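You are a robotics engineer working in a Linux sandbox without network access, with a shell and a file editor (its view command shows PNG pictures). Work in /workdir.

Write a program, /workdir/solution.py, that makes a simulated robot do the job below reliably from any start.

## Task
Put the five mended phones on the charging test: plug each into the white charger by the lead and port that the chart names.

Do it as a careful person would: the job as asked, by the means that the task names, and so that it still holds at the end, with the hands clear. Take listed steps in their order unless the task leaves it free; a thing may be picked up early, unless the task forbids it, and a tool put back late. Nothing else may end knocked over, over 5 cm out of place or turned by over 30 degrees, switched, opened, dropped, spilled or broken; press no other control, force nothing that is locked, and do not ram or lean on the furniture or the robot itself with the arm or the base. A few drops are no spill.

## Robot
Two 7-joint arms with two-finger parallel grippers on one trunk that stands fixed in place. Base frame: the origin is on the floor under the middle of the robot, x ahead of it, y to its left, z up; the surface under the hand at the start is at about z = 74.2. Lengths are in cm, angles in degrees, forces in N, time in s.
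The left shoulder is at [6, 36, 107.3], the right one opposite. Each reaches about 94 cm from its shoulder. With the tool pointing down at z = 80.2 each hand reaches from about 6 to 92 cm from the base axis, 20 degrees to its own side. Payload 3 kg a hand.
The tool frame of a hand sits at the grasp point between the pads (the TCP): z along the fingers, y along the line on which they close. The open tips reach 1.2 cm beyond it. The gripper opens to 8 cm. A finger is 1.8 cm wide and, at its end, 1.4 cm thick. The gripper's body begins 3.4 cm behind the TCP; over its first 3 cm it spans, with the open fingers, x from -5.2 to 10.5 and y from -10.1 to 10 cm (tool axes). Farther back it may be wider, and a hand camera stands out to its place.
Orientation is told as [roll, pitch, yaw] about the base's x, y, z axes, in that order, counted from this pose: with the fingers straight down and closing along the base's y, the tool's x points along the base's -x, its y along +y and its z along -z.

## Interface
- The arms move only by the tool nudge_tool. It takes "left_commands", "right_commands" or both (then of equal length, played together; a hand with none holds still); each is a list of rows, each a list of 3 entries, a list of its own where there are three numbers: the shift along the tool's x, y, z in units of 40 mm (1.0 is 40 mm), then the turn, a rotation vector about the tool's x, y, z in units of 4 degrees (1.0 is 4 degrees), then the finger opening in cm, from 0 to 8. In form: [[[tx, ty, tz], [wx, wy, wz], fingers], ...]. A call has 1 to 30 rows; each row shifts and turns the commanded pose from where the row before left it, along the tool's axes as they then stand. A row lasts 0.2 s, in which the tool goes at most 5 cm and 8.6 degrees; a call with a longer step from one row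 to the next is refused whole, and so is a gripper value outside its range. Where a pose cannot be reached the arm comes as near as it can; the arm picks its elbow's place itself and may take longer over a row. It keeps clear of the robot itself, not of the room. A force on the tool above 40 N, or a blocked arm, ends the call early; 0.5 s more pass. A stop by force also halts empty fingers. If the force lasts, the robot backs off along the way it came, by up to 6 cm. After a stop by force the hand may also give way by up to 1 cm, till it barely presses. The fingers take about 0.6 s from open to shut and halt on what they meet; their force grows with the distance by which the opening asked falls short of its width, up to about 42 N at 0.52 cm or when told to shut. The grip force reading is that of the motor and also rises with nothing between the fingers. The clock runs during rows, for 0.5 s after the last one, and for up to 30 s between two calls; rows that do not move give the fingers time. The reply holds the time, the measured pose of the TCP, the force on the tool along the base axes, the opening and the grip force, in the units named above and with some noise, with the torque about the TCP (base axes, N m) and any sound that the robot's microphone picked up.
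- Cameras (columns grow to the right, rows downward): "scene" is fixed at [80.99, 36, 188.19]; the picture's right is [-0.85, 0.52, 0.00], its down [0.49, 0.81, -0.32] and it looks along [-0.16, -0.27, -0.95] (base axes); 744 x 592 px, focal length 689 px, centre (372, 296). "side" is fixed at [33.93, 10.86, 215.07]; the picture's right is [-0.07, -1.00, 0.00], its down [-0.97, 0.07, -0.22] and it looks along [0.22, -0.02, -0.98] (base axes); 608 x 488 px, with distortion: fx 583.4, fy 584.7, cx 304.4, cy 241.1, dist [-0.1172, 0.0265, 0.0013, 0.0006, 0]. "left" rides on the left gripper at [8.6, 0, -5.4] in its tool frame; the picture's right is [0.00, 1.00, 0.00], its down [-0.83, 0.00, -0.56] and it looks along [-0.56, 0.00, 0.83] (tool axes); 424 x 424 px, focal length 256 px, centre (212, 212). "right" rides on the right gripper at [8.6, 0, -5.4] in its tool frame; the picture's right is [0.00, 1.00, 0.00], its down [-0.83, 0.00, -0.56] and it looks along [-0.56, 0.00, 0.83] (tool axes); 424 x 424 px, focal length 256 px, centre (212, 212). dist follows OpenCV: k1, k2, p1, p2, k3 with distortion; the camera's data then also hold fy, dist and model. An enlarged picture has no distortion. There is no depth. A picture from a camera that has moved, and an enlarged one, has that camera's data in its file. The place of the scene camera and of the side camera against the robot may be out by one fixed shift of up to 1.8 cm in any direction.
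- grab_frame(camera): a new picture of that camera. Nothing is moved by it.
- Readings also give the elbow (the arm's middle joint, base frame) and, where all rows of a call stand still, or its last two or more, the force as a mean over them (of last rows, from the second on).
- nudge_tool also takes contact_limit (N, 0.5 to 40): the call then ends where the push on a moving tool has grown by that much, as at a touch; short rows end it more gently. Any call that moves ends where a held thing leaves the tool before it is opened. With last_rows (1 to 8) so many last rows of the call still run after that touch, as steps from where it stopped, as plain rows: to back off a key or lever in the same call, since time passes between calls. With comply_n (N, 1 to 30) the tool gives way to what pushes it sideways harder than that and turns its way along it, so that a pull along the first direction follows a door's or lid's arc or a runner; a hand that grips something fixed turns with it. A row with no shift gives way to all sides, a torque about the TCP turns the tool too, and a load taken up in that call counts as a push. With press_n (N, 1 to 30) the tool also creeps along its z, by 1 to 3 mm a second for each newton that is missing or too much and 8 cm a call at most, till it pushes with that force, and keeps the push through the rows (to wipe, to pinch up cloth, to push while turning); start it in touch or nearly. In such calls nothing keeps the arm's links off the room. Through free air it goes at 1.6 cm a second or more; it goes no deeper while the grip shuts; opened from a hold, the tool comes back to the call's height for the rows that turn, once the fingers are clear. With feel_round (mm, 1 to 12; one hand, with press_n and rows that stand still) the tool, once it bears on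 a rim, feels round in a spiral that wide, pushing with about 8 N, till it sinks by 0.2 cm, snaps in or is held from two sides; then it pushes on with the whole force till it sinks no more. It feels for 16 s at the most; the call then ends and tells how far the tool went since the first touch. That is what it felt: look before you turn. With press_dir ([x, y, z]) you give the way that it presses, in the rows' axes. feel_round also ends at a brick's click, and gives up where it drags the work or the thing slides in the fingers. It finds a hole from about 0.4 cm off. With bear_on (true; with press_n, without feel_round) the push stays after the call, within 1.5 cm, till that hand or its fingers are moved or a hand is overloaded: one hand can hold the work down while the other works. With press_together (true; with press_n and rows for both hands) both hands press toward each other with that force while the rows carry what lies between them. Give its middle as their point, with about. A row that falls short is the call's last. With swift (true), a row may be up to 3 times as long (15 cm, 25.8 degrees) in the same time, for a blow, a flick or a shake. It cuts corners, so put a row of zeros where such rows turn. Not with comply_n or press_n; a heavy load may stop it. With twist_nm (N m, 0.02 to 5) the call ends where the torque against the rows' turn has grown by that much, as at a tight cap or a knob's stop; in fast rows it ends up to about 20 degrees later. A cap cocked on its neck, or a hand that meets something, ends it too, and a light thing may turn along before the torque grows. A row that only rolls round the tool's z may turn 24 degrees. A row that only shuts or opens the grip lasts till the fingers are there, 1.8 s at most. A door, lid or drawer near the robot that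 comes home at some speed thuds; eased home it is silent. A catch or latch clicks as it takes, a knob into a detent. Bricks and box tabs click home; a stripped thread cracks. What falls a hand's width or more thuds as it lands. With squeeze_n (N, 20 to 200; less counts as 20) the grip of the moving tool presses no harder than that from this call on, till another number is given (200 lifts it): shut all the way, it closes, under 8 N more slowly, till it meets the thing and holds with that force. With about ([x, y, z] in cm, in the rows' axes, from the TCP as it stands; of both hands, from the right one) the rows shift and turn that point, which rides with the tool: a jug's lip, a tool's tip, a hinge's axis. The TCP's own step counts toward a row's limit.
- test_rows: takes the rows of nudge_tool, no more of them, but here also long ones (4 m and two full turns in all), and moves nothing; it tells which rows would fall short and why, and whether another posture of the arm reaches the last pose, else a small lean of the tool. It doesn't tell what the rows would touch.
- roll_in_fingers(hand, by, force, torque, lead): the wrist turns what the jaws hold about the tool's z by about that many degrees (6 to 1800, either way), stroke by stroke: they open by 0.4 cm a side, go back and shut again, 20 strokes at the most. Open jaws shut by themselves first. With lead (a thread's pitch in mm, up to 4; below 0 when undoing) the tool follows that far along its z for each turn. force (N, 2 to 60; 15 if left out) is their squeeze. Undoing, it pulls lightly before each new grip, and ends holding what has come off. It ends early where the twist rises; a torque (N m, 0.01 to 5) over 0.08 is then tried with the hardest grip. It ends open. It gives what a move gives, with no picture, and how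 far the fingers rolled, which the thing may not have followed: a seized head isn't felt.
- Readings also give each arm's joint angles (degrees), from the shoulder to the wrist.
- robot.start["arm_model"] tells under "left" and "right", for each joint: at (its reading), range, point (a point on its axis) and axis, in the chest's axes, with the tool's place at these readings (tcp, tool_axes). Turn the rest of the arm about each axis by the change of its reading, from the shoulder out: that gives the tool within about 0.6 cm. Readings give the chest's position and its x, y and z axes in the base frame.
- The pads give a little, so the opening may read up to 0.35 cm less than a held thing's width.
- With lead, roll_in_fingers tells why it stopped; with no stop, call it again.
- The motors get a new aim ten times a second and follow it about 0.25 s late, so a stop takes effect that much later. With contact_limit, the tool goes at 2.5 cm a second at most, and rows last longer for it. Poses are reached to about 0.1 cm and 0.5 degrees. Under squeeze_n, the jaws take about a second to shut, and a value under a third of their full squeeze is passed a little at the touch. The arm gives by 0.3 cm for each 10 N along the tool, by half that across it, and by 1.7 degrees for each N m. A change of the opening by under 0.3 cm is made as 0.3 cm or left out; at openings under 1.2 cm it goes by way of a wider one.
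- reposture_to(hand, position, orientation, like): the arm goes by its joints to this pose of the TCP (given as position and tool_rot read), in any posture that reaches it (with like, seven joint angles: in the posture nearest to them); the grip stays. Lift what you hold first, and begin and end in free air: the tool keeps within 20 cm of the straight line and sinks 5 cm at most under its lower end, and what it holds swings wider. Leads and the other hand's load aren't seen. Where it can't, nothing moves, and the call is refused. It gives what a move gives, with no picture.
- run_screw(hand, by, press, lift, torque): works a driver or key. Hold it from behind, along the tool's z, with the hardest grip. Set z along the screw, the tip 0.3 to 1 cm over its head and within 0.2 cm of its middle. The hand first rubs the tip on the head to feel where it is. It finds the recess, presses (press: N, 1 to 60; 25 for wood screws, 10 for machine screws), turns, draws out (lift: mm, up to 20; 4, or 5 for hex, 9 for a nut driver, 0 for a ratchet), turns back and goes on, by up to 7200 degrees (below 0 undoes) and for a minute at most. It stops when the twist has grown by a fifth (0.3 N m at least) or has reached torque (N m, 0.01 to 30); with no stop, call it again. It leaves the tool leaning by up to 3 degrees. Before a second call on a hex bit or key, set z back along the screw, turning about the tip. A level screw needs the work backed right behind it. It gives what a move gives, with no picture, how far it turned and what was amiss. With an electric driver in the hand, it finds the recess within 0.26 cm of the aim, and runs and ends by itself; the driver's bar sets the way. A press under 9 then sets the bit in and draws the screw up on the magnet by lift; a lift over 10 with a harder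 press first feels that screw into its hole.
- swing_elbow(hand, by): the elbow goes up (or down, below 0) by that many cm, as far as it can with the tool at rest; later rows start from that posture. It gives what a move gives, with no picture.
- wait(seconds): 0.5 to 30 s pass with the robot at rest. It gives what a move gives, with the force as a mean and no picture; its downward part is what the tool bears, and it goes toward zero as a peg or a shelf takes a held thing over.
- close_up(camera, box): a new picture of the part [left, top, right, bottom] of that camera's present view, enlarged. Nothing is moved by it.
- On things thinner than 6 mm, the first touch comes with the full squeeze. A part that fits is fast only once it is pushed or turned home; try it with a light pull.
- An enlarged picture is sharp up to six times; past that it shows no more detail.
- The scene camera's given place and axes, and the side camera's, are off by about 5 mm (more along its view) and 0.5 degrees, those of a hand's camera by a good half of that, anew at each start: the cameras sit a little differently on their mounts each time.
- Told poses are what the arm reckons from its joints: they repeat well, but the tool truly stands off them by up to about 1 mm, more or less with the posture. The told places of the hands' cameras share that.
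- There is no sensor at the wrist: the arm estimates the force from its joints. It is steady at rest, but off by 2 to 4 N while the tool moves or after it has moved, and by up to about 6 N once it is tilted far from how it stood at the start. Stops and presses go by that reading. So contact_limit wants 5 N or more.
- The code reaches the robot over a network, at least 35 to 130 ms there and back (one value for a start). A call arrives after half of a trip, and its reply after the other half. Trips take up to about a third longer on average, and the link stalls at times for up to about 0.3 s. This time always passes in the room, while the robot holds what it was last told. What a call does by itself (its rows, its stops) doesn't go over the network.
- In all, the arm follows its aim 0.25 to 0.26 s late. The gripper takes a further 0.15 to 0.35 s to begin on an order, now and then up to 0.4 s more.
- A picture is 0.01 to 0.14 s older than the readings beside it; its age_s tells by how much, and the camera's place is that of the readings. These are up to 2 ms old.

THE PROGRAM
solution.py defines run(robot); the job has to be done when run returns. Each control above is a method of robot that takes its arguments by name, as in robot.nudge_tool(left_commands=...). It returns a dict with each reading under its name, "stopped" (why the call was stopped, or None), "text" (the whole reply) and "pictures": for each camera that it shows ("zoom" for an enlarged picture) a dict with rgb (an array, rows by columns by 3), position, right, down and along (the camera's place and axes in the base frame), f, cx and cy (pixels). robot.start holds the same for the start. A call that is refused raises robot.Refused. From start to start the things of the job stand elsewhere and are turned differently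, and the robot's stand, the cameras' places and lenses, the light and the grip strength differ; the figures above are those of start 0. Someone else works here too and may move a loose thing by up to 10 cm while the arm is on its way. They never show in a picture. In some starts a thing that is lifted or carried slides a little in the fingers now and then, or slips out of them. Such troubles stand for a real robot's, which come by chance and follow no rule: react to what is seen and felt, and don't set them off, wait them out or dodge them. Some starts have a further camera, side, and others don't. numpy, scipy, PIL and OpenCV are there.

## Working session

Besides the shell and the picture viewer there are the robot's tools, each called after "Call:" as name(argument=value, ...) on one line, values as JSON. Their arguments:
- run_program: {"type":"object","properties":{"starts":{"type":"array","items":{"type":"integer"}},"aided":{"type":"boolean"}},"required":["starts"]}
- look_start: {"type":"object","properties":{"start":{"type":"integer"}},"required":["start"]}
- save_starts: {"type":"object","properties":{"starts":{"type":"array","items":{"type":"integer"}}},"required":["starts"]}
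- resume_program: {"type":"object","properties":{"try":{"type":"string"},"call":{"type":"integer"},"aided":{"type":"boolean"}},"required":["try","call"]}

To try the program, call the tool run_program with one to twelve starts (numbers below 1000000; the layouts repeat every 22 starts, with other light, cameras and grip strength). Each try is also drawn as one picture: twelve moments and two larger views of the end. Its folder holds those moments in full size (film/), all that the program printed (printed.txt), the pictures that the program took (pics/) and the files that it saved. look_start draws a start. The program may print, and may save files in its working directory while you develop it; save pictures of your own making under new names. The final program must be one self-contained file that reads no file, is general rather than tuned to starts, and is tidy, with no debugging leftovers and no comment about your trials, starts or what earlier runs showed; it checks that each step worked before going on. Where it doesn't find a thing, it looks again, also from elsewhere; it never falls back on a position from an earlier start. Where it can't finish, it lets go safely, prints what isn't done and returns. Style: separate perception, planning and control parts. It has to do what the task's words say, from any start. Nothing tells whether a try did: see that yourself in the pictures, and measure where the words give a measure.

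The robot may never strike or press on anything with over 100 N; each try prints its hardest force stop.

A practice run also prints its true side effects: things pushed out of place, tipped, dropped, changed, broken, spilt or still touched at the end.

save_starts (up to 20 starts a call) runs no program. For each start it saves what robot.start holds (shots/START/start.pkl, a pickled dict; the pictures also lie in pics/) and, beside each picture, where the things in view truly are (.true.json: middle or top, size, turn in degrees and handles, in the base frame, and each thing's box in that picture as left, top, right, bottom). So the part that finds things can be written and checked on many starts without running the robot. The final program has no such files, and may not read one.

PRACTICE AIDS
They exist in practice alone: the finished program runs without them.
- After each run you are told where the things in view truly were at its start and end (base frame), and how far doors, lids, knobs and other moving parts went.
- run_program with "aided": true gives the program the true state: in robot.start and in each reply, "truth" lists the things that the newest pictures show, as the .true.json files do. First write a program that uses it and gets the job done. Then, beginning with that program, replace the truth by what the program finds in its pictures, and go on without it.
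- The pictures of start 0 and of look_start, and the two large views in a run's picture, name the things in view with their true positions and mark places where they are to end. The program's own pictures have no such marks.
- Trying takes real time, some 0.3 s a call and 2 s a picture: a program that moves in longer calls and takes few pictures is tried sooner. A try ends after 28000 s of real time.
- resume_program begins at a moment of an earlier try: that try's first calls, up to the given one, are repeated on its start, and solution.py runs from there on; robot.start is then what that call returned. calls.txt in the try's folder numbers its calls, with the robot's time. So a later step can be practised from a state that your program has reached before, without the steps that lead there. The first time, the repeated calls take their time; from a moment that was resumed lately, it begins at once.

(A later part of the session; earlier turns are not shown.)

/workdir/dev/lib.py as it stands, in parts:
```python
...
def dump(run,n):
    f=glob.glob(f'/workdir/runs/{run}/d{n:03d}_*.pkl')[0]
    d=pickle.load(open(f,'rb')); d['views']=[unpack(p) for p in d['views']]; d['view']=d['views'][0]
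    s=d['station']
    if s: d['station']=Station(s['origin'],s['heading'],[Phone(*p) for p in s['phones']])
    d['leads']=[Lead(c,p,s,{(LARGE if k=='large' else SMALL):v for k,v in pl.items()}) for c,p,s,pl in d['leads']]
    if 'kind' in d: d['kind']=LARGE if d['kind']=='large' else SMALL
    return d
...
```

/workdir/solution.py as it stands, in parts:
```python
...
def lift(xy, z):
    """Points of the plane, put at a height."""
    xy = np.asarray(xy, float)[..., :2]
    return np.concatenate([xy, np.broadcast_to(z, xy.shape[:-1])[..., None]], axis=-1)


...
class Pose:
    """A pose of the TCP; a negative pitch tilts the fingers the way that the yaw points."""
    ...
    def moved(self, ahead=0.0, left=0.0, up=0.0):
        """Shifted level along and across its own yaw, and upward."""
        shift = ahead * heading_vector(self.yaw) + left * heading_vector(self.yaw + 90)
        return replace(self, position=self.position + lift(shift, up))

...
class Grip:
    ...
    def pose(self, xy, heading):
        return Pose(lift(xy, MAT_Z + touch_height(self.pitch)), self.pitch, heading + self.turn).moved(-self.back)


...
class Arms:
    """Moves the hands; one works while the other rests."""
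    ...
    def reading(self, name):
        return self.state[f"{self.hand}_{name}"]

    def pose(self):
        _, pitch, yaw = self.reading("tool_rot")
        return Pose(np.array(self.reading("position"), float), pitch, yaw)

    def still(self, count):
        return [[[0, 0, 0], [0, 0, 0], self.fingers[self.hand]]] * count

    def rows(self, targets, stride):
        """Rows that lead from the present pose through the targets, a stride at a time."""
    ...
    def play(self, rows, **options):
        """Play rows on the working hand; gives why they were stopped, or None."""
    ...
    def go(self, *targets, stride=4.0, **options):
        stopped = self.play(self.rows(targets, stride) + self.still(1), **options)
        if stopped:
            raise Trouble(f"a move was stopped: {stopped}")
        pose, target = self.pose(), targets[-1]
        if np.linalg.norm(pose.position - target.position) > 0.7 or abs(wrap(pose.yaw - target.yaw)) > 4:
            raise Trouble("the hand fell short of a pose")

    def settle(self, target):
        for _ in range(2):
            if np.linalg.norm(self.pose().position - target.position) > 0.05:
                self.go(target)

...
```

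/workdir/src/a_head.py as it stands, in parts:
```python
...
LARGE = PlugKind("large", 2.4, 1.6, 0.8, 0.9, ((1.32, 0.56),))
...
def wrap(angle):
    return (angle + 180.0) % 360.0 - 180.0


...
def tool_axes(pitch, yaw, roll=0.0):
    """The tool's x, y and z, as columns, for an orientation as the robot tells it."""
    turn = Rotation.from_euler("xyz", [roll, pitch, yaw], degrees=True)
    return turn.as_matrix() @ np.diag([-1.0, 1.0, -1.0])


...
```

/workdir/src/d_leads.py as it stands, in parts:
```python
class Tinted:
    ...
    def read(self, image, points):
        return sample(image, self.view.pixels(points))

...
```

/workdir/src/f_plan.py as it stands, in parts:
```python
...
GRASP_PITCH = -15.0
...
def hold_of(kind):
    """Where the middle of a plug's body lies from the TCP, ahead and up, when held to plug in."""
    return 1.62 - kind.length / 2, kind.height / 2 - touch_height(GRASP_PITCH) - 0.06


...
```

```bash
cd /workdir; ALL=1 dev/lg.sh 020_start39 | grep -v -E "hardest" | awk '$1>=447' | cut -c1-190 | grep -v SCENE | head -80; cat src/e_close.py
```

```text
447   gap d040 white large (0.1,0.95) true [75.45,6.8,76.4] port [75.7,6.9,76.39]
447 STEP green small left cost 35 at [11.17,21.14] pth -15 0 84  
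449   aim d041 err [0.14,0.03] -3 z 74.7 tilt 86
452   touch 0.01
454   grip 1.13 27.2
463   port d042 [81.15,29.23,80.1] moved [0.45,0.55,0.05] score 0.80
463   held d043 [0.2,0.5] up -10.5 score 0.84 true [-0.16,0.25] up -1
466    . l feel4 [79.18,29.47,80.29] [-0.3,-25.3,-1.2] F [-8.4,-15.8,-0.6] 1.15 [went: [0.18,0.22,-0.25]]
467    . l feel2 [79.33,29.21,80.34] [2.4,-25.2,-1.5] F [-7.2,-2.2,1.2] 1.13 [went: [0.16,-0.25,0.06]]
467   seat False off [0.1,-0.02,-0.22]
475   port d044 [81.2,29.33,80.08] moved [0.05,0.1,-0.02] score 0.98
479    . l feel6 [84.95,28.79,81.82] [0,-8.5,0.1] F [-13.2,-1.8,2.5] 1.12 [went: [5.16,-0.58,0.53],sank; ]
479   seat False off [5.42,-0.54,0.68]
480    . l {} [84.58,28.78,81.81] [0,-9,0.1] F [-2.8,-1.3,1.7] 1.12 [the force on the tool passed its limit at 40 N (the readings are from after the stop); ]
480 TROUBLE a move was stopped: the force on the tool passed its limit at 40 N (the readings are from after the stop); 
498 STEP green small left cost 15.08 cord 2 at [11.1,16.96] pth -15 0 82 goal ([14.8,21.2],80) 
503   touch 0.01
524 STEP blue small left cost 35 at [25.69,-21.13] pth -15 0 -103  
529   touch -0.19
531   grip 1.09 26.4
540   port d050 [81.21,-1.07,80.11] moved [0.55,0.37,0.06] score 0.97
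544    . l feel4 [79.84,-1.17,81.11] [0.9,-10.8,0.1] F [-1,0.5,0.9] 1.09 [went: [1.1,-0.03,-0.02],heard: snap,sank; ]
544   seat True off [0.28,-0.1,-0.07]
559 STEP white small left cost 1.56 at [35.86,-9.55] pth -15 0 -151  
564   touch -0.19
566   grip 1.09 26.7
575   port d054 [81.31,6.53,80.12] moved [0.65,0.34,0.07] score 0.98
578    . l feel4 [79.08,5.93,81.17] [-2.5,-15,1] F [-4.2,-1.5,6.4] 1.09 [went: [0.2,-0.6,-0.06]]
578   seat False off [-0.61,-0.6,-0.05]
586   port d056 [80.76,6.56,80.13] moved [-0.55,0.03,0.01] score 0.99
586   held d057 [0.08,0.46] up -3.5 score 0.82 true [0.04,0.18] up 11
590    . l feel6 [79.21,6.16,80.56] [-1.3,-18.3,0.3] F [-6.4,-0.9,3.7] 1.09 [went: [0.24,-0.4,-0.08]]
590   seat False off [0.19,-0.4,-0.16]
598   port d058 [81.31,6.55,80.11] moved [0.55,-0.01,-0.02] score 0.91
600    . l feel6 [84.42,6.2,82.07] [0.7,-11.3,-0.2] F [-6.4,-0.7,2.1] 1.09 [left hand out of reach,approached as far as the arm can: row 5 (row 5: the arm is stretched; short by 0 cm and 0 d
600   seat False off [4.63,-0.36,0.72]
601 TROUBLE the plug does not go in
619 STEP red small left cost 35.51 at [21.08,18.3] pth -15 0 82  
624   touch 0.01
626   grip 1.09 26.9
635   port d062 [81.12,21.67,80.11] moved [0.4,0.49,0.06] score 0.76
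637    . l feel4 [79.72,21.62,81.2] [0.3,-13,0] F [-0.6,0,2.5] 1.09 [went: [0.61,-0.03,0.01],heard: snap,sank; ]
637   seat True off [0.24,-0.05,-0.02]
652 STEP yellow small left cost 42.21 at [23.4,-7.15] pth -15 0 -81  
657   touch 0.01
659   grip 1.08 27.0
668   port d066 [81.25,14.11,80.07] moved [0.55,0.42,0.02] score 0.81
668   held d067 [-0.03,-0.2] up 0.5 score 0.99 true [0.05,-0.31] up 0
671    . l feel4 [79.27,13.97,81.04] [-3.2,-14.1,0.3] F [-4.1,0.1,3.1] 1.09 [went: [0.33,-0.13,-0.37]]
672    . l feel2 [79.32,14.02,80.96] [-0.7,-14,-0.3] F [-6.8,0.7,1.3] 1.09 [went: [0.06,0.07,-0.06]]
673    . l feel2 [79.32,14.01,80.99] [-0.5,-14.1,-0.1] F [-8.4,2.8,1.9] 1.09 [went: [0,-0.02,0.02]]
673   seat False off [-0.35,-0.1,-0.39]
681   port d068 [81.25,14.18,80.07] moved [0,0.07,0] score 0.99
681   held d069 [-0.15,0.02] up 14.5 score 0.99 true [-0.11,0.15] up 16
683    . l feel6 [80.4,14.11,81.19] [0.2,3.9,0] F [-0.5,-0.7,0.9] 1.09 [went: [0.99,-0.05,0.01],heard: snap,sank; ]
683   seat True off [0.34,-0.07,-0.03]
736 STEP white small left cost 9.76 at [37.33,-11.04] pth -15 0 -178  
738   aim d074 err [0.15,0.17] 8 z 74.9 tilt 54
741   touch -0.18
743   grip 1.13 26.7
752   port d075 [81.9,6.07,80.07] moved [1.25,-0.11,0.02] score 0.38
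759   port d076 [82.01,6.61,80.49] moved [1.35,0.43,0.44] score 0.50
763    . l feel4 [85.14,6.68,82.07] [1.2,-13,-0.3] F [-0.3,-0.1,0.6] 1.13 [left hand out of reach,approached as far as the arm can: row 5 (row 5: the arm is stretched; short by 0 cm and 0 de
763   seat False off [4.71,0.07,0.47]
771   port d078 [80.91,7.26,80.37] moved [-1.1,0.65,-0.12] score 0.23
778   port d079 [80.56,6.6,80.72] moved [-1.45,-0.01,0.23] score 0.23
785   port d080 [82.15,5.75,79.69] moved [0.15,-0.86,-0.8] score 0.10
785 TROUBLE the port does not show
804 STEP green small left cost 45.5 at [12.17,23.83] pth -15 0 98  
806   aim d082 err [0.22,-0.08] -13 z 74.9 tilt 73
809   touch 0.01
811   grip 1.18 26.8
811 TROUBLE the fingers hold 1.18 cm,not 1.2 cm
864 STEP white small left cost 43.52 cord 2 at [20.07,-22.35] pth 0 0 -90 goal ([26.7,-6.5],-80) 
869   touch -0.01
871 TROUBLE the fingers hold 0 cm,not 0.35 cm
873 DEV ABORT
875 END real 1211 cpu 117
def port_outline(size, gap):
    """Pairs of points just inside and outside of a port's opening, as (left, up)."""
    wide, high = np.array(size) / 2
    pairs = []
    for side in (-1, 1):
        pairs += [((c, side * (high - gap)), (c, side * (high + gap)))
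                  for c in np.linspace(-0.85, 0.85, 8) * wide]
        pairs += [((side * (wide - gap), h), (side * (wide + gap), h))
                  for h in np.linspace(-0.6, 0.6, 5) * high]
    return np.array(pairs).transpose(1, 0, 2)


def fit_port(views, kind, near, heading):
    """The middle of a port, and the fit in the poorest view; its distance needs two views."""
    depth = len(views) > 1
    walls = [log_grey(view.smooth) + 1.5 * np.abs(view.colour) for view in views]
    axes = Rotation.from_euler("z", heading, degrees=True).as_matrix().T
    sight = (near - views[0].position) @ axes.T
    ways = np.array([sight / sight[0] @ axes, axes[1], axes[2]])

    def match(size, gap):
        inside, outside = port_outline(size, gap) @ axes[1:]

        def score(shifts):
            middles = (near + shifts @ ways)[:, None]
            return np.array([np.tanh(3 * (sample(wall, view.pixels(middles + outside))
                                          - sample(wall, view.pixels(middles + inside)))).mean(axis=1)
                             for view, wall in zip(views, walls)])
        return score

    fits = []
    for size in kind.ports:
        rough, fine = match(size, 0.09), match(size, 0.035)
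        shift, _ = climb(lambda s: rough(s).sum(axis=0), np.zeros(3),
                         [[(2.0 * depth, 0.25), (0.8, 0.08), (0.72, 0.08)]])
        shift, _ = climb(lambda s: fine(s).sum(axis=0), shift,
                         [[(0.4 * depth, 0.05), (0.1, 0.02), (0.1, 0.02)], [(0, 1), (0.02, 0.01), (0.02, 0.01)]])
        fits.append((near + shift @ ways, fine(shift[None]).min()))
    return max(fits, key=lambda fit: fit[1])


def fit_held_plug(views, kind, usual, level):
    """The middle of the plug between the fingers, how far its nose is up, and the fit.

    The views are in the tool's frame, with different things behind the plug, so that only its
    own edges show in all of them. usual is its expected middle; level has its expected axes as rows.
    """
    long, wide, high = kind.length / 2, kind.width / 2, kind.height / 2
    beside_cord = np.outer([-1, 1], np.linspace(0.34, wide - 0.18, 4)).ravel()
    flanks = np.repeat([-wide, wide], 4)
    edges = np.array([np.column_stack(np.broadcast_arrays(*edge)) for edge in (
        (long - 0.05, np.linspace(0.25 - wide, wide - 0.25, 8), high),
        (-long, beside_cord, high - 0.03), (-long, beside_cord, -high),
        (-long, flanks, np.tile(np.linspace(0.18 - high, high - 0.18, 4), 2)))])
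    across = np.zeros(edges.shape)
    across[:3, :, 2], across[3, :, 1] = 0.028, 0.028
    sight = (usual - views[0].position) @ level.T * (1, 0, 1)
    sight /= np.linalg.norm(sight)
    ways = np.array([sight, (-sight[2], 0, sight[0]), (0, 1, 0)])
    images = [np.log(blur(view.rgb, 1.5) + 0.08) for view in views]

    def sharpness(poses):
        turns = Rotation.from_euler("y", poses[:, 3:], degrees=True).as_matrix()[:, None]
        sides = [usual + ((poses[:, :3] @ ways)[:, None, None] + (edges + gap) @ turns) @ level
                 for gap in (across, -across)]
        steps = [np.abs(np.subtract(*(sample(image, view.pixels(side)) for side in sides))).sum(axis=-1)
                 for view, image in zip(views, images)]
        return np.tanh(5 * np.min(steps, axis=0)).mean(axis=2)

    def merit(poses):
        unusual = np.sum((poses / (0.3, 0.5, 0.3, 9)) ** 2, axis=1)
        return sharpness(poses) @ (0.3, 0.25, 0.3, 0.15) - 0.07 * np.sqrt(1 + 4 * unusual)

    pose, _ = climb(merit, np.zeros(4), [[(0.75, 0.25), (0.81, 0.03), (0, 1), (24, 1.5)],
                                         [(0.2, 0.05), (0.03, 0.01), (0.12, 0.03), (1.5, 0.5)]])
    return usual + pose[:2] @ ways[:2] @ level, pose[3], sharpness(pose[None])[0, :3].mean()


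def find_gap(view, station, lead, kind):
    """The plug at a port and how far it stands out of it; None if no plug shows there."""
    port, ahead = lead.plugged[kind], heading_vector(station.heading)
    face = port[:2]
    if kind is SMALL:
        face = find_phone_front(view, station.phones[lead.phone].colour, face, station.heading)
    if face is None:
        return None
    plug = fit_plug(Tinted(view, lead.colour), kind, face - (kind.length / 2 + 0.2) * ahead,
                    port[2] - kind.height / 2, 0.55, station.heading, 0)
    return (plug, (face - plug.xy) @ ahead - kind.length / 2) if plug.score > 0.35 else None
```

```bash
cd /workdir; cat dev/see.py; python dev/see.py 020_start39 4 400 42 43 56 57; ls runs/020_start39 | grep -E "d04[2-5]|d05[3-9]|d06[5-9]"
```

```text
import sys
exec(open('/workdir/dev/lib.py').read())
run=sys.argv[1]; cols=int(sys.argv[2]); w=int(sys.argv[3]); ims=[]
for n in sys.argv[4:]:
    d=dump(run,int(n))
    for v in d['views']:
        i=bgr(v.rgb); i=cv2.resize(i,(w,int(w*i.shape[0]/i.shape[1])),interpolation=cv2.INTER_AREA); cv2.putText(i,n,(5,20),0,.6,(0,255,255),2); ims.append(i)
sheet(ims,cols,w)
d042_port.pkl
d043_held.pkl
d044_port.pkl
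d045_held.pkl
d053_aim.pkl
d054_port.pkl
d055_held.pkl
d056_port.pkl
d057_held.pkl
d058_port.pkl
d059_held.pkl
d065_aim.pkl
d066_port.pkl
d067_held.pkl
d068_port.pkl
d069_held.pkl
```

View /workdir/v/t.png

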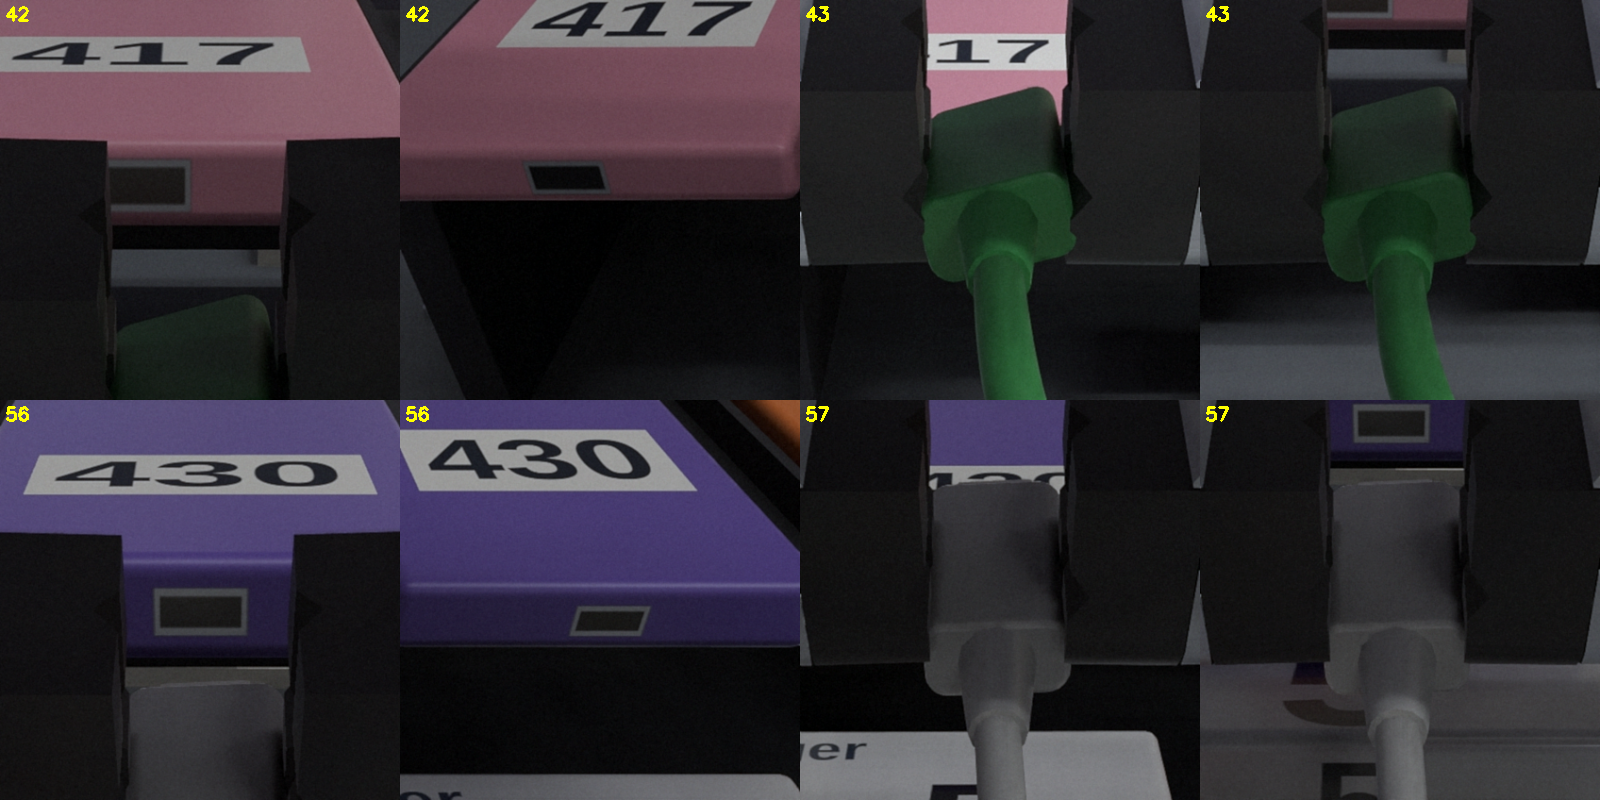

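```bash
cd /workdir; cat dev/lib.py; cat > /tmp/a.py <<'E'
exec(open('/workdir/dev/lib.py').read())
d=dump('020_start39',55)
for n,t in d['truth'].items():
    if 'white' in n or 'purple' in n: print(n,t)
print({k:v for k,v in d['state'].items() if 'left' in k})
E
python /tmp/a.py; grep -h -E "held|port|feel|seat" runs/020_start39/log.txt | sed -n '21,200p' | grep -E "^\[(57|66|54|63)" | cut -c1-260
```

```text
import glob,pickle,sys,time
exec(''.join(open(f).read() for f in sorted(glob.glob('/workdir/src/[a-z]_*.py'))))
def load(path):
    d=pickle.load(open(path,'rb'))
    whole=View.of(d['full']); tiles=[View.of(t) for t in d['tiles']]
    v=View.joined(whole,tiles) if len(tiles)>1 else tiles[0]
    d['whole']=whole; d['T']={t['name']:t for t in d['truth'] or []}
    return v,d
S17=[23,25,27,30,34,39,41,42]
def bgr(rgb,flip=True):
    a=np.clip(rgb*255,0,255).astype(np.uint8)
    if a.ndim==2: a=np.dstack([a]*3)
    a=a[...,::-1]
    return np.ascontiguousarray(a[::-1,::-1] if flip else a)
def sheet(ims,cols,w,path='/workdir/v/t.png'):
    ims=[cv2.resize(i,(w,int(w*i.shape[0]/i.shape[1])),interpolation=cv2.INTER_AREA) for i in ims]
    h=max(i.shape[0] for i in ims); ims=[np.pad(i,((0,h-i.shape[0]),(0,0),(0,0))) for i in ims]
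    ims+=[ims[0]*0]*(-len(ims)%cols)
    cv2.imwrite(path,np.vstack([np.hstack(ims[i:i+cols]) for i in range(0,len(ims),cols)]))
def unpack(p):
    rgb=cv2.imdecode(p['png'],cv2.IMREAD_COLOR).astype(np.float32)/255*p['k']
    return View(rgb,p['position'],p['axes'],p['focal'],p['centre'])
def dump(run,n):
    f=glob.glob(f'/workdir/runs/{run}/d{n:03d}_*.pkl')[0]
    d=pickle.load(open(f,'rb')); d['views']=[unpack(p) for p in d['views']]; d['view']=d['views'][0]
    s=d['station']
    if s: d['station']=Station(s['origin'],s['heading'],[Phone(*p) for p in s['phones']])
    d['leads']=[Lead(c,p,s,{(LARGE if k=='large' else SMALL):v for k,v in pl.items()}) for c,p,s,pl in d['leads']]
    if 'kind' in d: d['kind']=LARGE if d['kind']=='large' else SMALL
    return d
_NAMES={'green':131,'red':1,'yellow':49,'blue':-137}
def nm(c):
    c=chroma(c)
    return 'white' if abs(c)<.2 else min(_NAMES,key=lambda n:abs(wrap(np.degrees(np.angle(c))-_NAMES[n])))
white lead {'name': 'white lead', 'centre': [65.3, 6.3, 76.0], 'corners': [[72.8, 6.1, 79.9], [72.3, 6.8, 76.4], [59.2, 7.1, 74.4], [59.7, 4.0, 74.6]], 'top_z': 79.9, '_call': 575}
large white plug {'name': 'large white plug', 'centre': [74.7, 6.8, 76.4], 'size': [1.6, 0.8, 3.3], 'yaw': -90.0, 'tilt': 90, 'foot_top_z': [76.0, 76.8], '_call': 575}
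small white plug {'name': 'small white plug', 'centre': [74.9, 6.1, 79.9], 'size': [1.2, 0.7, 2.7], 'yaw': -91.0, 'tilt': 90, 'foot_top_z': [79.6, 80.3], '_call': 575}
{'left_position': [73.97, 6.13, 81.08], 'left_tool_rot': [-0.2, -14.8, -0.1], 'left_force': [1.6, -0.7, -0.2], 'left_moment': [-0.11, 0.27, 0.09], 'left_opening': 1.09, 'left_grip_force': 27.2, 'left_joint angles': [33.5, 48.8, -10.6, 89.9, 2.8, 28.4, 24.9], 'left_elbow': [31.11, 21.21, 122.02], "left joints allow a turn about the tool's z of": [270.0, -120.0]}
[540 1041s]   port d050 [81.21, -1.07, 80.11] moved [0.55, 0.37, 0.06] score 0.9700000286102295
[540 1041s]   held d051 [0.01, 0.03] up -0.5 score 0.97 true [0.16, 0.02] up 0
[544 1046s]    . l {'press_n': 25.0, 'feel_round': 4} [79.84, -1.17, 81.11] [0.9, -10.8, 0.1] F [-1.0, 0.5, 0.9] 1.09 ['the left went: [1.1, -0.03, -0.02]', 'heard: snap', 'stopped in row 5 (left hand): sank; ']
[544 1052s]   seat True off [0.28, -0.1, -0.07]
[575 1105s]   port d054 [81.31, 6.53, 80.12] moved [0.65, 0.34, 0.07] score 0.9800000190734863
[575 1105s]   held d055 [0.0, 0.0] up 0.0 score 0.99 true [0.04, -0.08] up 0
[578 1109s]    . l {'press_n': 25.0, 'feel_round': 4} [79.08, 5.93, 81.17] [-2.5, -15.0, 1.0] F [-4.2, -1.5, 6.4] 1.09 ['the left went: [0.2, -0.6, -0.06]']
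[578 1127s]   seat False off [-0.61, -0.6, -0.05]
[635 1268s]   port d062 [81.12, 21.67, 80.11] moved [0.4, 0.49, 0.06] score 0.7699999809265137
[635 1268s]   held d063 [-0.01, -0.03] up -1.5 score 0.98 true [-0.14, -0.02] up -2
[637 1271s]    . l {'press_n': 25.0, 'feel_round': 4} [79.72, 21.62, 81.2] [0.3, -13.0, 0.0] F [-0.6, 0.0, 2.5] 1.09 ['the left went: [0.61, -0.03, 0.01]', 'heard: snap', 'stopped in row 5 (left hand): sank; ']
[637 1277s]   seat True off [0.24, -0.05, -0.02]
[668 1324s]   port d066 [81.25, 14.11, 80.07] moved [0.55, 0.42, 0.02] score 0.8199999928474426
[668 1324s]   held d067 [-0.03, -0.2] up 0.5 score 0.99 true [0.05, -0.31] up 0
```

```bash
cd /workdir; cat > dev/seats.py <<'E'
import sys,glob,re
for r in sorted(sum([glob.glob(f'/workdir/runs/{g}') for g in sys.argv[1:]],[])):
    try: L=open(r+'/log.txt').read().split('\n')
    except OSError: continue
    o=[];g=0
    for l in L:
        m=re.search(r'STEP (\w+) (\w+) (\w+)',l)
        if m: cur=m[1][0]+m[2][0].upper()+m[3][0]
        m=re.search(r'grip (1\.\d+) ([\d.]+)',l)
        if m: g=m[2]; op=m[1]
        m=re.search(r'seat (\w+) off \[(.*)\]',l)
        if m:
            v=[float(x) for x in m[2].split(',')]
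            o.append(f"{cur}{'' if m[1]=='True' else '!!'}({v[1]*100:.0f},{v[2]*100:.0f})")
    print(r.split('/')[-1],g,' '.join(o))
E
python dev/seats.py '018*' '019*' '020*'
```

```text
018_start0 0 
018_start25 39.0 
018_start27 34.8 
018_start34 25.3 
019_start0 42.1 
019_start23 42.4 
019_start25 39.2 gLl!!(-10,48)
019_start27 35.3 wLl!!(-10,48)
019_start34 25.0 
019_start39 26.7 
020_start0 42.2 yLl(-3,10) rLl!!(-11,-14) rLl(-13,0) gLl(-8,1) bLr(4,12) wLr(2,11) gSl!!(-19,43) gSl!!(-72,65) gSl(-15,9) wSl(-11,5) bSl(-12,6) rSl(-14,9) ySl(-14,7)
020_start25 39.2 yLr(3,6) bLr(-1,8) rLr(1,14) wLr(3,14)
020_start27 34.8 yLl(-7,8) wLr(2,8) gLl(-7,9) rLl(-10,9) bLl(-7,4) bSr(-1,4) rSl(-7,4) gSl(-13,9) wSl(-10,3) ySl(-11,-1)
020_start39 26.8 yLl(-9,3) rLl(-10,3) wLl(-9,-0) bLl(-8,3) gLl(-6,5) gSl!!(-2,-22) gSl!!(-54,68) bSl(-10,-7) wSl!!(-60,-5) wSl!!(-40,-16) wSl!!(-36,72) rSl(-5,-2) ySl!!(-10,-39) ySl(-7,-3) wSl!!(7,47)
```

```bash
cd /workdir; cat > /tmp/a.py <<'E'
exec(open('/workdir/dev/lib.py').read())
for run in ['020_start0','020_start25','020_start27','020_start39','019_start23','019_start34']:
  o=[]
  for f in sorted(glob.glob(f'/workdir/runs/{run}/d*_held.pkl')):
    n=int(f.split('/')[-1][1:4]); d=dump(run,n); h=d['hand']; s=d['state']; k=d['kind']
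    t=[t for nme,t in d['truth'].items() if d['colour'] in nme and 'plug' in nme and ('large' in nme)==(k is LARGE) and t['_call']>=d['call']-1]
    if not t: continue
    t=t[0]
    # lateral of the fit
    level,(ahead,up)=tool_axes(GRASP_PITCH,0.),hold_of(k)
    o.append(f"{d['colour'][0]}{k.name[0]}{h[0]} yaw{wrap(2*(t['yaw']+90-s[h+'_tool_rot'][2]))/2:+.1f} y{t['centre'][1]-s[h+'_position'][1]:+.2f}")
  print(run,' | '.join(o))
E
python /tmp/a.py; sed -n '/^def find_camera_place/,/^def /p' src/c_station.py; grep -n "CAMERA_" src/b_view.py src/c_station.py | head
```

```text
def find_camera_place(view, opening):
    """Where a hand's camera truly sits on the tool, from the outline of the black pads."""
    near, far, thickness, top, tip = 0.88, -0.84, 0.934, -0.538, 0.977
    edges = []
    for side in (-1, 1):
        for z in np.linspace(top + 0.2, tip - 0.25, 10):
            edges.append(((near, side * (opening / 2 + thickness), z), (0, side, 0)))
        for y in opening / 2 + np.linspace(0.3, 0.7, 5):
            edges.append(((near, side * y, tip), (0, 0, 1)))
            edges.append(((far, side * y, top), (0, 0, -1)))
    points, outward = np.array(edges).transpose(1, 0, 2)
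    view = in_tool_frame(view, CAMERA_PLACE)
    grey = blur(log_grey(view.rgb), 1.0)

    def contrast(shifts, gap):
        moved = points - (shifts @ CAMERA_AXES)[:, None]
        outside = sample(grey, view.pixels(moved + gap * outward))
        return np.tanh(1.5 * (outside - sample(grey, view.pixels(moved - gap * outward)))).mean(axis=1)

    rough, score = climb(lambda s: contrast(s, 0.06), np.zeros(3), [[(0.8, 0.05), (0.8, 0.05), (1.4, 0.1)]])
    shift, _ = climb(lambda s: contrast(s, 0.02), rough, [[(0.08, 0.01), (0.08, 0.01), (0.2, 0.02)]])
    if score < 0.55:
        raise Trouble("the finger pads do not show clearly")
    return CAMERA_PLACE + shift @ CAMERA_AXES


@dataclass
class Phone:
    """The middle of a phone's front end, and the phone's colour."""
    front: np.ndarray
    colour: np.ndarray


@dataclass
class Station:
    """The rack of phones with the charger before it; its heading points into the ports."""
    origin: np.ndarray
    heading: float
    phones: list

    def local(self, xy):
        """Base places as (out, aside): how far before the phones, and how far to the left."""
        offset = np.asarray(xy, float)[..., :2] - self.origin
        return np.stack([-offset @ heading_vector(self.heading),
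                         offset @ heading_vector(self.heading + 90)], axis=-1)

    def place(self, out, aside):
        return (self.origin - np.multiply.outer(out, heading_vector(self.heading))
                + np.multiply.outer(aside, heading_vector(self.heading + 90)))


def evenly_in_line(points, tolerance):
src/c_station.py:1:CAMERA_PLACE = np.array([8.6, 0.0, -5.4])
src/c_station.py:2:CAMERA_AXES = np.array([[0, 1, 0], [-0.8273, 0, -0.5618], [-0.5618, 0, 0.8273]])
src/c_station.py:7:    return View(view.rgb, camera_place, CAMERA_AXES, view.focal, view.centre)
src/c_station.py:21:    view = in_tool_frame(view, CAMERA_PLACE)
src/c_station.py:25:        moved = points - (shifts @ CAMERA_AXES)[:, None]
src/c_station.py:33:    return CAMERA_PLACE + shift @ CAMERA_AXESTraceback (most recent call last):
  File "/tmp/a.py", line 6, in <module>
    t=[t for nme,t in d['truth'].items() if d['colour'] in nme and 'plug' in nme and ('large' in nme)==(k is LARGE) and t['_call']>=d['call']-1]
                                            ^^^^^^^^^^^^^^^^^^
TypeError: 'in <string>' requires string as left operand, not numpy.ndarray
```

```bash
cd /workdir; sed -i "s/d\['colour'\] in nme/nm(d['colour']) in nme/; s/{d\['colour'\]\[0\]}/{nm(d['colour'])[0]}/" /tmp/a.py; python /tmp/a.py; cat src/b_view.py | sed -n 1,70p
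```

```text
020_start0 yll yaw-0.3 y-0.07 | rll yaw-0.1 y-0.06 | rll yaw-0.4 y-0.03 | gll yaw-0.2 y-0.03 | blr yaw-0.2 y+0.04 | wlr yaw+0.7 y+0.05 | gsl yaw-0.1 y+0.03 | gsl yaw+0.6 y+0.02 | gsl yaw+0.0 y+0.03 | wsl yaw+0.0 y-0.06 | bsl yaw-0.3 y-0.02 | rsl yaw-0.4 y-0.06 | ysl yaw-0.3 y-0.05
020_start25 ylr yaw+0.4 y-0.08 | blr yaw+0.3 y-0.02 | rlr yaw-0.6 y-0.07 | wlr yaw+0.4 y+0.05
020_start27 yll yaw+0.5 y-0.02 | wlr yaw-0.1 y+0.04 | gll yaw-0.4 y+0.00 | rll yaw-0.5 y+0.01 | bll yaw-0.4 y+0.00 | bsr yaw+0.8 y-0.03 | rsl yaw-0.2 y+0.00 | gsl yaw+0.1 y-0.01 | wsl yaw-0.1 y-0.01 | ysl yaw-0.4 y+0.03
020_start39 yll yaw+0.3 y-0.05 | rll yaw-0.1 y-0.01 | wll yaw+0.0 y-0.09 | bll yaw+0.3 y-0.02 | gll yaw-1.0 y-0.03 | gsl yaw+0.8 y-0.10 | gsl yaw-1.6 y-0.07 | bsl yaw-0.8 y-0.09 | wsl yaw-0.9 y-0.03 | wsl yaw-0.1 y-0.05 | wsl yaw-1.9 y-0.05 | rsl yaw+0.2 y-0.10 | ysl yaw-1.0 y-0.07 | ysl yaw+0.2 y-0.12 | wsl yaw-0.9 y-0.11
019_start23 ylr yaw-0.8 y-0.06 | wlr yaw+0.7 y+0.00 | rll yaw-0.2 y-0.02
019_start34 ylr yaw-0.2 y+0.00 | wlr yaw+1.1 y+0.02 | gll yaw+0.0 y-0.16 | rll yaw-0.1 y-0.16
# ======================================================================== perception

def sample(image, pixels):
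    """The image's values at (column, row) pairs."""
    flat = np.asarray(pixels, np.float32).reshape(-1, 2)
    padded = np.pad(flat, ((0, -len(flat) % 512), (0, 0))).reshape(-1, 512, 2)
    values = cv2.remap(image, padded, None, cv2.INTER_LINEAR, borderMode=cv2.BORDER_REPLICATE)
    values = values.reshape((-1,) + image.shape[2:])[:len(flat)]
    return values.reshape(np.shape(pixels)[:-1] + image.shape[2:])


def blur(image, sigma):
    return cv2.GaussianBlur(image, (0, 0), sigma)


def disc(diameter):
    size = int(round(diameter)) | 1
    return cv2.getStructuringElement(cv2.MORPH_ELLIPSE, (size, size))


def stroke(length, heading):
    half = int(length / 2)
    mask = np.zeros((2 * half + 1,) * 2, np.uint8)
    mask[tuple(half + np.round(np.outer(heading_vector(heading), span(half, 1))).astype(int))] = 1
    return mask


def blobs(mask, least):
    """The (column, row) pairs of each connected part with at least that many pixels."""
    count, labels, stats, _ = cv2.connectedComponentsWithStats(mask.astype(np.uint8))
    found = []
    for label in range(1, count):
        left, top, width, height, area = stats[label]
        if area >= least:
            rows, columns = np.nonzero(labels[top:top + height, left:left + width] == label)
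            found.append(np.column_stack([columns + left, rows + top]))
    return found


def chroma(rgb):
    """Colour as a complex number: its angle is the hue and its size the saturation."""
    red, green, blue = np.moveaxis(np.asarray(rgb), -1, 0)
    return (red - (green + blue) / 2 + 0.866j * (green - blue)) / (np.max(rgb, axis=-1) + 0.06)


def log_grey(rgb):
    return np.log(np.mean(rgb, axis=-1) + 0.04).astype(np.float32)


def white_of(rgb):
    """The colour cast of a picture, from its bright and nearly grey parts."""
    pixels = rgb[::3, ::3].reshape(-1, 3)
    pixels = pixels[(np.abs(chroma(pixels)) < 0.3) & (pixels.max(axis=1) < 0.98)]
    pixels = pixels[pixels.sum(axis=1) >= np.percentile(pixels.sum(axis=1), 80)]
    return np.median(pixels / pixels.mean(axis=1, keepdims=True), axis=0)


@dataclass
class View:
    """A picture with its camera; the rows of axes are right, down and along."""
    rgb: np.ndarray
    position: np.ndarray
    axes: np.ndarray
    focal: float
    centre: np.ndarray

    @classmethod
    def of(cls, picture):
        return cls(np.asarray(picture["rgb"], np.float32) / 255,
                   np.array(picture["position"], float),
```

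```bash
cd /workdir
cat > dev/x_peck.py <<'E'

class _R:
    def yaw(s,h,p): return p.yaw
def run(robot):
    A=Arms.__new__(Arms); A.robot=robot; A.state=robot.start; A.reach=_R(); A.fingers={'left':0.,'right':0.}; A.hand='left'; A.heard=set()
    if 'left_position' not in A.state: A.state=robot.wait(seconds=.5)
    print(A.pose())
    y0,z0=(6.45,81.22) if A.pose().position[1]<10 else (14.05,81.45)
    def tr():
        r=robot.close_up(camera='left',box=[170,250,250,330])
        return [(t['centre'],t['yaw'],t['tilt']) for t in r.get('truth') or [] if 'plug' in t['name'] and abs(t['centre'][1]-y0)<1 and t['centre'][2]>79]
    for dz in (.2,.1,0,-.1,-.2):
        for dy in (-.2,-.1,0,.1,.2):
            b=Pose(np.array([78.45,y0+dy,z0+dz]),-15.,0.)
            A.go(b,stride=1.); A.settle(b); p0=A.pose().position
            st=A.play(A.rows([b.moved(1.0)],.07),contact_limit=6)
            p=A.pose().position
            print(dz,dy,(p0-b.position).round(2),'x',round(p[0],2),(p-b.position).round(2)[1:],A.reading('force'),A.reading('tool_rot')[1],bool(st),A.heard and sorted(A.heard))
            if 'snap' in A.heard: return
            A.go(A.pose().moved(78.45-p[0]),stride=.5)
        print(tr())
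E
cat src/[a-z]_*.py dev/x_peck.py > solution.py
```

```text
(no output)
```

Call:
resume_program(try="020_start39", call=575, aided=true)

```text
start 39: the program ran to its end; ended at 1272 s after 116 calls; force stops 1, the hardest at 40 N; side effects: ct white lead b is still touched; picture: runs/021_start39/film.png
truly, at the start (base frame, cm): green lead middle [66.0, 38.5, 74.5]; large green plug middle [68.4, 28.3, 74.6], turned -154.0 degrees; oval green plug middle [72.3, 30.2, 74.5], turned -154.0 degrees; red lead middle [63.4, 37.7, 74.6]; large red plug middle [57.0, 29.3, 74.4], turned 155.0 degrees; small red plug middle [61.0, 27.6, 74.6], turned 153.0 degrees; yellow lead middle [68.6, 4.4, 74.4]; large yellow plug middle [64.5, 14.1, 74.6], turned 11.0 degrees; oval yellow plug middle [68.9, 14.9, 74.5], turned 11.0 degrees; white lead middle [64.1, -14.5, 74.5]; large white plug middle [63.4, -3.8, 74.6], turned -8.0 degrees; small white plug middle [67.5, -4.9, 74.6], turned -8.0 degrees; blue lead middle [66.4, -8.3, 74.5]; large blue plug middle [65.4, 2.1, 74.6], turned -7.0 degrees; oval blue plug middle [69.7, 1.5, 74.6], turned -6.0 degrees; main board middle [67.5, -29.3, 75.6], turned -90.0 degrees
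truly, at the end (base frame, cm): green lead middle [57.2, 3.1, 74.6]; large green plug middle [67.7, 3.7, 74.6], turned 82.0 degrees; oval green plug middle [66.7, -0.4, 74.6], turned 83.0 degrees; red lead middle [61.4, 17.0, 74.8]; large red plug middle [74.8, 10.4, 76.4], turned -90.0 degrees; small red plug middle [60.1, 32.2, 74.6], turned -11.0 degrees; yellow lead middle [60.4, 19.2, 74.6]; large yellow plug middle [74.7, 21.2, 76.4], turned -90.0 degrees; oval yellow plug middle [57.1, 6.1, 74.3], turned -172.0 degrees; white lead middle [67.8, 7.4, 76.4]; large white plug middle [74.7, 6.8, 76.4], turned -91.0 degrees; small white plug middle [79.4, 6.6, 80.0], turned -90.0 degrees; blue lead middle [63.7, 5.9, 75.0]; large blue plug middle [74.7, 14.0, 76.4], turned -90.0 degrees; oval blue plug middle [67.6, -8.0, 74.7], turned -153.0 degrees; mended phone middle [87.0, 6.4, 80.1], turned -90.0 degrees
Pose(position=array([74.  ,  6.18, 81.12]), pitch=-15.0, yaw=-0.1)
0.2 -0.2 [-0.02 -0.01  0.08] x 78.87 [-0.01  0.01] [1.5, -1.3, 2.4] -14.7 True set()
0.2 -0.1 [-0.02 -0.   -0.02] x 78.83 [-0.02 -0.1 ] [-0.3, -1.2, 0.2] -15.3 True set()
0.2 0 [-0.01  0.07  0.03] x 78.87 [-0.02 -0.16] [-1.3, -0.6, 1.9] -14.9 True set()
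0.2 0.1 [-0.01  0.04 -0.02] x 78.87 [-0.04 -0.09] [-1.1, 0.7, 2.5] -14.9 True set()
0.2 0.2 [ 0.07  0.04 -0.07] x 78.87 [0.06 0.02] [0.0, 0.2, 1.7] -15.0 True set()
[([79.4, 6.7, 80.3], -90.0, 88)]
0.1 -0.2 [ 0.03 -0.04  0.05] x 78.89 [-0.05 -0.05] [-0.3, -1.9, 1.9] -15.0 True set()
0.1 -0.1 [-0.06 -0.   -0.04] x 78.88 [-0.06 -0.02] [-0.7, -0.6, 1.2] -15.0 True set()
0.1 0 [-0.11  0.   -0.02] x 78.86 [-0.08 -0.04] [-0.4, -3.2, 1.5] -14.8 True set()
0.1 0.1 [-0.03 -0.05  0.02] x 78.9 [-0.09 -0.04] [0.8, -0.4, 1.4] -14.6 True set()
0.1 0.2 [0.05 0.07 0.01] x 78.88 [-0.07 -0.05] [-0.4, 0.8, 1.9] -14.8 True set()
[([79.5, 6.6, 80.2], -90.0, 88)]
0 -0.2 [-0.09 -0.07  0.01] x 78.9 [-0.05 -0.03] [-1.3, -2.2, 0.8] -15.1 True set()
0 -0.1 [ 0.03  0.1  -0.04] x 78.83 [-0.01  0.02] [-1.1, -1.5, 2.5] -15.2 True set()
0 0 [-0.02  0.03  0.  ] x 78.69 [-0.01 -0.02] [-0.1, -2.9, 1.9] -14.9 True set()
0 0.1 [0.01 0.05 0.05] x 78.91 [-0.01 -0.03] [-1.2, -0.5, 1.0] -15.0 True set()
0 0.2 [ 0.03 -0.06  0.02] x 78.9 [-0.06 -0.02] [-0.7, -2.3, 1.7] -15.0 True set()
[([79.5, 6.6, 80.1], -90.0, 90)]
-0.1 -0.2 [-0.04 -0.03 -0.06] x 78.88 [-0.01  0.06] [-1.3, -1.8, 2.9] -15.0 True set()
-0.1 -0.1 [-0.02  0.04  0.01] x 78.67 [0.08 0.  ] [1.8, -1.0, 1.3] -15.0 True set()
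-0.1 0 [ 0.03  0.02 -0.03] x 78.86 [-0.02  0.02] [-0.8, -1.2, 2.3] -15.2 True set()
-0.1 0.1 [0.02 0.02 0.01] x 78.86 [0.02 0.01] [-0.8, -0.4, 2.3] -15.2 True set()
-0.1 0.2 [ 0.04  0.   -0.02] x 78.85 [-0.04 -0.07] [-0.3, -2.2, 1.8] -15.0 True set()
[([79.4, 6.6, 80.0], -90.0, 94)]
-0.2 -0.2 [-0.02 -0.03 -0.01] x 78.91 [-0.1  -0.01] [1.9, -3.0, 1.2] -14.8 True set()
-0.2 -0.1 [ 0.   -0.04 -0.05] x 78.92 [-0.06  0.05] [0.4, -0.7, 1.6] -14.8 True set()
-0.2 0 [ 0.01  0.   -0.02] x 78.91 [-0.07  0.  ] [-1.1, 0.5, 2.5] -15.1 True set()
-0.2 0.1 [0.05 0.02 0.  ] x 78.89 [-0.02  0.03] [-1.3, -0.6, 1.2] -14.7 True set()
-0.2 0.2 [-0.01  0.01  0.04] x 78.88 [-0.01  0.  ] [-1.8, -1.5, 0.9] -15.1 True set()
[([79.4, 6.6, 80.0], -90.0, 94)]
```

```bash
cd /workdir; cat > dev/x_base.py <<'E'

class _R:
    def yaw(s,h,p): return p.yaw
def _arms(robot):
    A=Arms.__new__(Arms); A.robot=robot; A.state=robot.start; A.reach=_R(); A.fingers={'left':0.,'right':0.}; A.hand='left'; A.heard=set()
    if 'left_position' not in A.state: A.state=robot.wait(seconds=.5)
    return A
def _tr(robot,y0):
    r=robot.close_up(camera='left',box=[170,250,250,330])
    return [(t['centre'],t['yaw'],t['tilt']) for t in r.get('truth') or [] if 'plug' in t['name'] and abs(t['centre'][1]-y0)<1 and t['centre'][2]>79]
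E
cat > dev/x_peck.py <<'E'
def run(robot):
    A=_arms(robot); y0,z0=6.45,81.18
    for dy,dz in ((.25,0),(-.25,0),(0,.2),(0,-.2),(.15,0),(-.15,0),(0,.1),(0,-.1),(.08,0),(-.08,0),(0,0)):
        b=Pose(np.array([78.55,y0+dy,z0+dz]),-15.,0.)
        A.go(b,stride=1.); A.settle(b); p0=A.pose().position; o=[]
        for d in (.55,.2,.2):
            rows=[[(lift([d/5,0],0)@A.pose().axes/4).tolist(),[0,0,0],0.]]*5
            A.play(rows+A.still(3)); p=A.pose().position
            o.append(f"{p[0]:.2f} {(p-b.position).round(2)[1:]} F{A.reading('force')} p{A.reading('tool_rot')[1]}")
        print(dy,dz,(p0-b.position).round(2),' | '.join(o),A.heard and sorted(A.heard),_tr(robot,y0))
        if 'snap' in A.heard: return
        A.play([[(lift([-.95/3,0],0)@A.pose().axes/4).tolist(),[0,0,0],0.]]*3+A.still(1))
E
cat src/[a-z]_*.py dev/x_base.py dev/x_peck.py > solution.py
```

```text
(no output)
```

Call:
resume_program(try="020_start39", call=575, aided=true)

```text
start 39: the program ran to its end; ended at 1228 s after 73 calls; force stops 0; side effects: ct white lead b is still touched; picture: runs/022_start39/film.png
truly, at the start (base frame, cm): green lead middle [66.0, 38.5, 74.5]; large green plug middle [68.4, 28.3, 74.6], turned -154.0 degrees; oval green plug middle [72.3, 30.2, 74.5], turned -154.0 degrees; red lead middle [63.4, 37.7, 74.6]; large red plug middle [57.0, 29.3, 74.4], turned 155.0 degrees; small red plug middle [61.0, 27.6, 74.6], turned 153.0 degrees; yellow lead middle [68.6, 4.4, 74.4]; large yellow plug middle [64.5, 14.1, 74.6], turned 11.0 degrees; oval yellow plug middle [68.9, 14.9, 74.5], turned 11.0 degrees; white lead middle [64.1, -14.5, 74.5]; large white plug middle [63.4, -3.8, 74.6], turned -8.0 degrees; small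 white plug middle [67.5, -4.9, 74.6], turned -8.0 degrees; blue lead middle [66.4, -8.3, 74.5]; large blue plug middle [65.4, 2.1, 74.6], turned -7.0 degrees; oval blue plug middle [69.7, 1.5, 74.6], turned -6.0 degrees; main board middle [67.5, -29.3, 75.6], turned -90.0 degrees
truly, at the end (base frame, cm): green lead middle [57.2, 3.1, 74.6]; large green plug middle [67.7, 3.7, 74.6], turned 82.0 degrees; oval green plug middle [66.7, -0.4, 74.6], turned 83.0 degrees; red lead middle [61.4, 17.0, 74.8]; large red plug middle [74.8, 10.4, 76.4], turned -90.0 degrees; small red plug middle [60.1, 32.2, 74.6], turned -11.0 degrees; yellow lead middle [60.4, 19.2, 74.6]; large yellow plug middle [74.7, 21.2, 76.4], turned -90.0 degrees; oval yellow plug middle [57.1, 6.1, 74.3], turned -172.0 degrees; white lead middle [67.8, 7.4, 76.5]; large white plug middle [74.7, 6.8, 76.4], turned -91.0 degrees; small white plug middle [79.4, 6.4, 80.2], turned -91.0 degrees; blue lead middle [63.7, 5.9, 75.0]; large blue plug middle [74.7, 14.0, 76.4], turned -90.0 degrees; oval blue plug middle [67.6, -8.0, 74.7], turned -153.0 degrees; mended phone middle [87.0, 6.4, 80.1], turned -90.0 degrees
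0.25 0 [0.06 0.04 0.08] 78.87 [-0.07 -0.03] F[-5.3, 0.7, 2.3] p-14.9 | 78.88 [-0.09 -0.02] F[-12.2, 1.8, 1.9] p-14.6 | 78.92 [-0.11 -0.07] F[-17.1, 1.1, 2.7] p-14.4 set() [([79.9, 6.5, 80.0], -90.0, 91)]
-0.25 0 [-0.04  0.    0.03] 78.90 [-0.03  0.02] F[-6.2, 1.1, 1.7] p-14.4 | 78.91 [-0.04  0.01] F[-8.5, 0.9, 2.3] p-14.3 | 78.93 [-0.03 -0.04] F[-15.6, 2.0, 3.9] p-14.3 set() [([79.8, 6.1, 80.1], -90.0, 92)]
0 0.2 [ 0.   -0.01 -0.04] 78.95 [ 0.   -0.14] F[-6.0, -1.3, 1.4] p-14.7 | 79.02 [-0.01 -0.21] F[-8.7, 0.1, 2.5] p-14.5 | 79.09 [-0.01 -0.24] F[-13.7, 0.4, 3.4] p-14.2 set() [([80.0, 6.4, 80.1], -90.0, 91)]
0 -0.2 [ 0.01 -0.01 -0.04] 78.96 [-0.02  0.05] F[-4.6, 0.3, 4.7] p-15.3 | 79.11 [-0.04  0.06] F[-8.4, 0.8, 4.5] p-15.0 | 79.21 [-0.06  0.04] F[-12.1, 0.2, 5.0] p-14.9 set() [([80.1, 6.3, 80.0], -90.0, 94)]
0.15 0 [-0.01 -0.01  0.01] 79.01 [-0.05 -0.1 ] F[-3.6, 0.2, 1.3] p-14.8 | 79.06 [-0.06 -0.14] F[-8.5, 0.3, 1.1] p-14.6 | 79.12 [-0.12 -0.12] F[-9.9, 0.5, 1.1] p-14.5 set() [([80.0, 6.4, 80.0], -90.0, 94)]
-0.15 0 [ 0.04 -0.03  0.05] 78.96 [-0.07  0.05] F[-4.9, -3.2, 0.9] p-14.7 | 78.96 [-0.08  0.05] F[-9.5, 0.1, 2.4] p-14.8 | 78.97 [-0.09  0.03] F[-15.8, 1.0, 3.7] p-14.6 set() [([79.8, 6.1, 80.2], -90.0, 94)]
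0 0.1 [-0.01  0.01  0.03] 78.98 [ 0.04 -0.03] F[-2.0, 1.0, 0.4] p-14.9 | 78.99 [ 0.01 -0.02] F[-9.6, 2.6, 1.9] p-14.4 | 78.99 [ 0.01 -0.02] F[-14.4, 2.3, 2.9] p-14.3 set() [([79.8, 6.4, 80.2], -90.0, 94)]
0 -0.1 [ 0.04 -0.05 -0.08] 79.01 [-0.06 -0.09] F[-1.4, -1.8, 1.6] p-15.3 | 79.07 [-0.07 -0.08] F[-7.2, -0.7, 2.4] p-15.1 | 79.21 [-0.04 -0.09] F[-10.5, -0.3, 3.9] p-15.0 set() [([80.1, 6.3, 80.0], -90.0, 95)]
0.08 0 [-0.03 -0.02 -0.01] 79.05 [-0.03  0.04] F[0.4, -1.0, 0.9] p-14.7 | 79.09 [-0.03 -0.09] F[-3.2, -1.9, 0.2] p-14.4 | 79.13 [-0.07 -0.14] F[-6.6, -1.5, 0.7] p-14.3 set() [([80.0, 6.4, 80.0], -90.0, 94)]
-0.08 0 [-0.01 -0.04  0.02] 78.96 [-0.05  0.01] F[-3.7, 0.1, 2.3] p-15.2 | 78.96 [-0.07  0.  ] F[-10.9, 1.4, 3.5] p-15.1 | 78.98 [-0.07 -0.01] F[-18.2, 2.9, 4.8] p-14.9 set() [([79.9, 6.2, 80.1], -90.0, 95)]
0 0 [-0.01  0.02  0.02] 78.98 [0. 0.] F[-1.9, -0.5, 0.3] p-14.6 | 78.99 [-0.01 -0.01] F[-9.6, 0.2, 2.5] p-14.4 | 79.14 [-0.05 -0.12] F[-9.0, 0.5, 1.9] p-14.2 set() [([80.0, 6.3, 80.0], -91.0, 94)]
```

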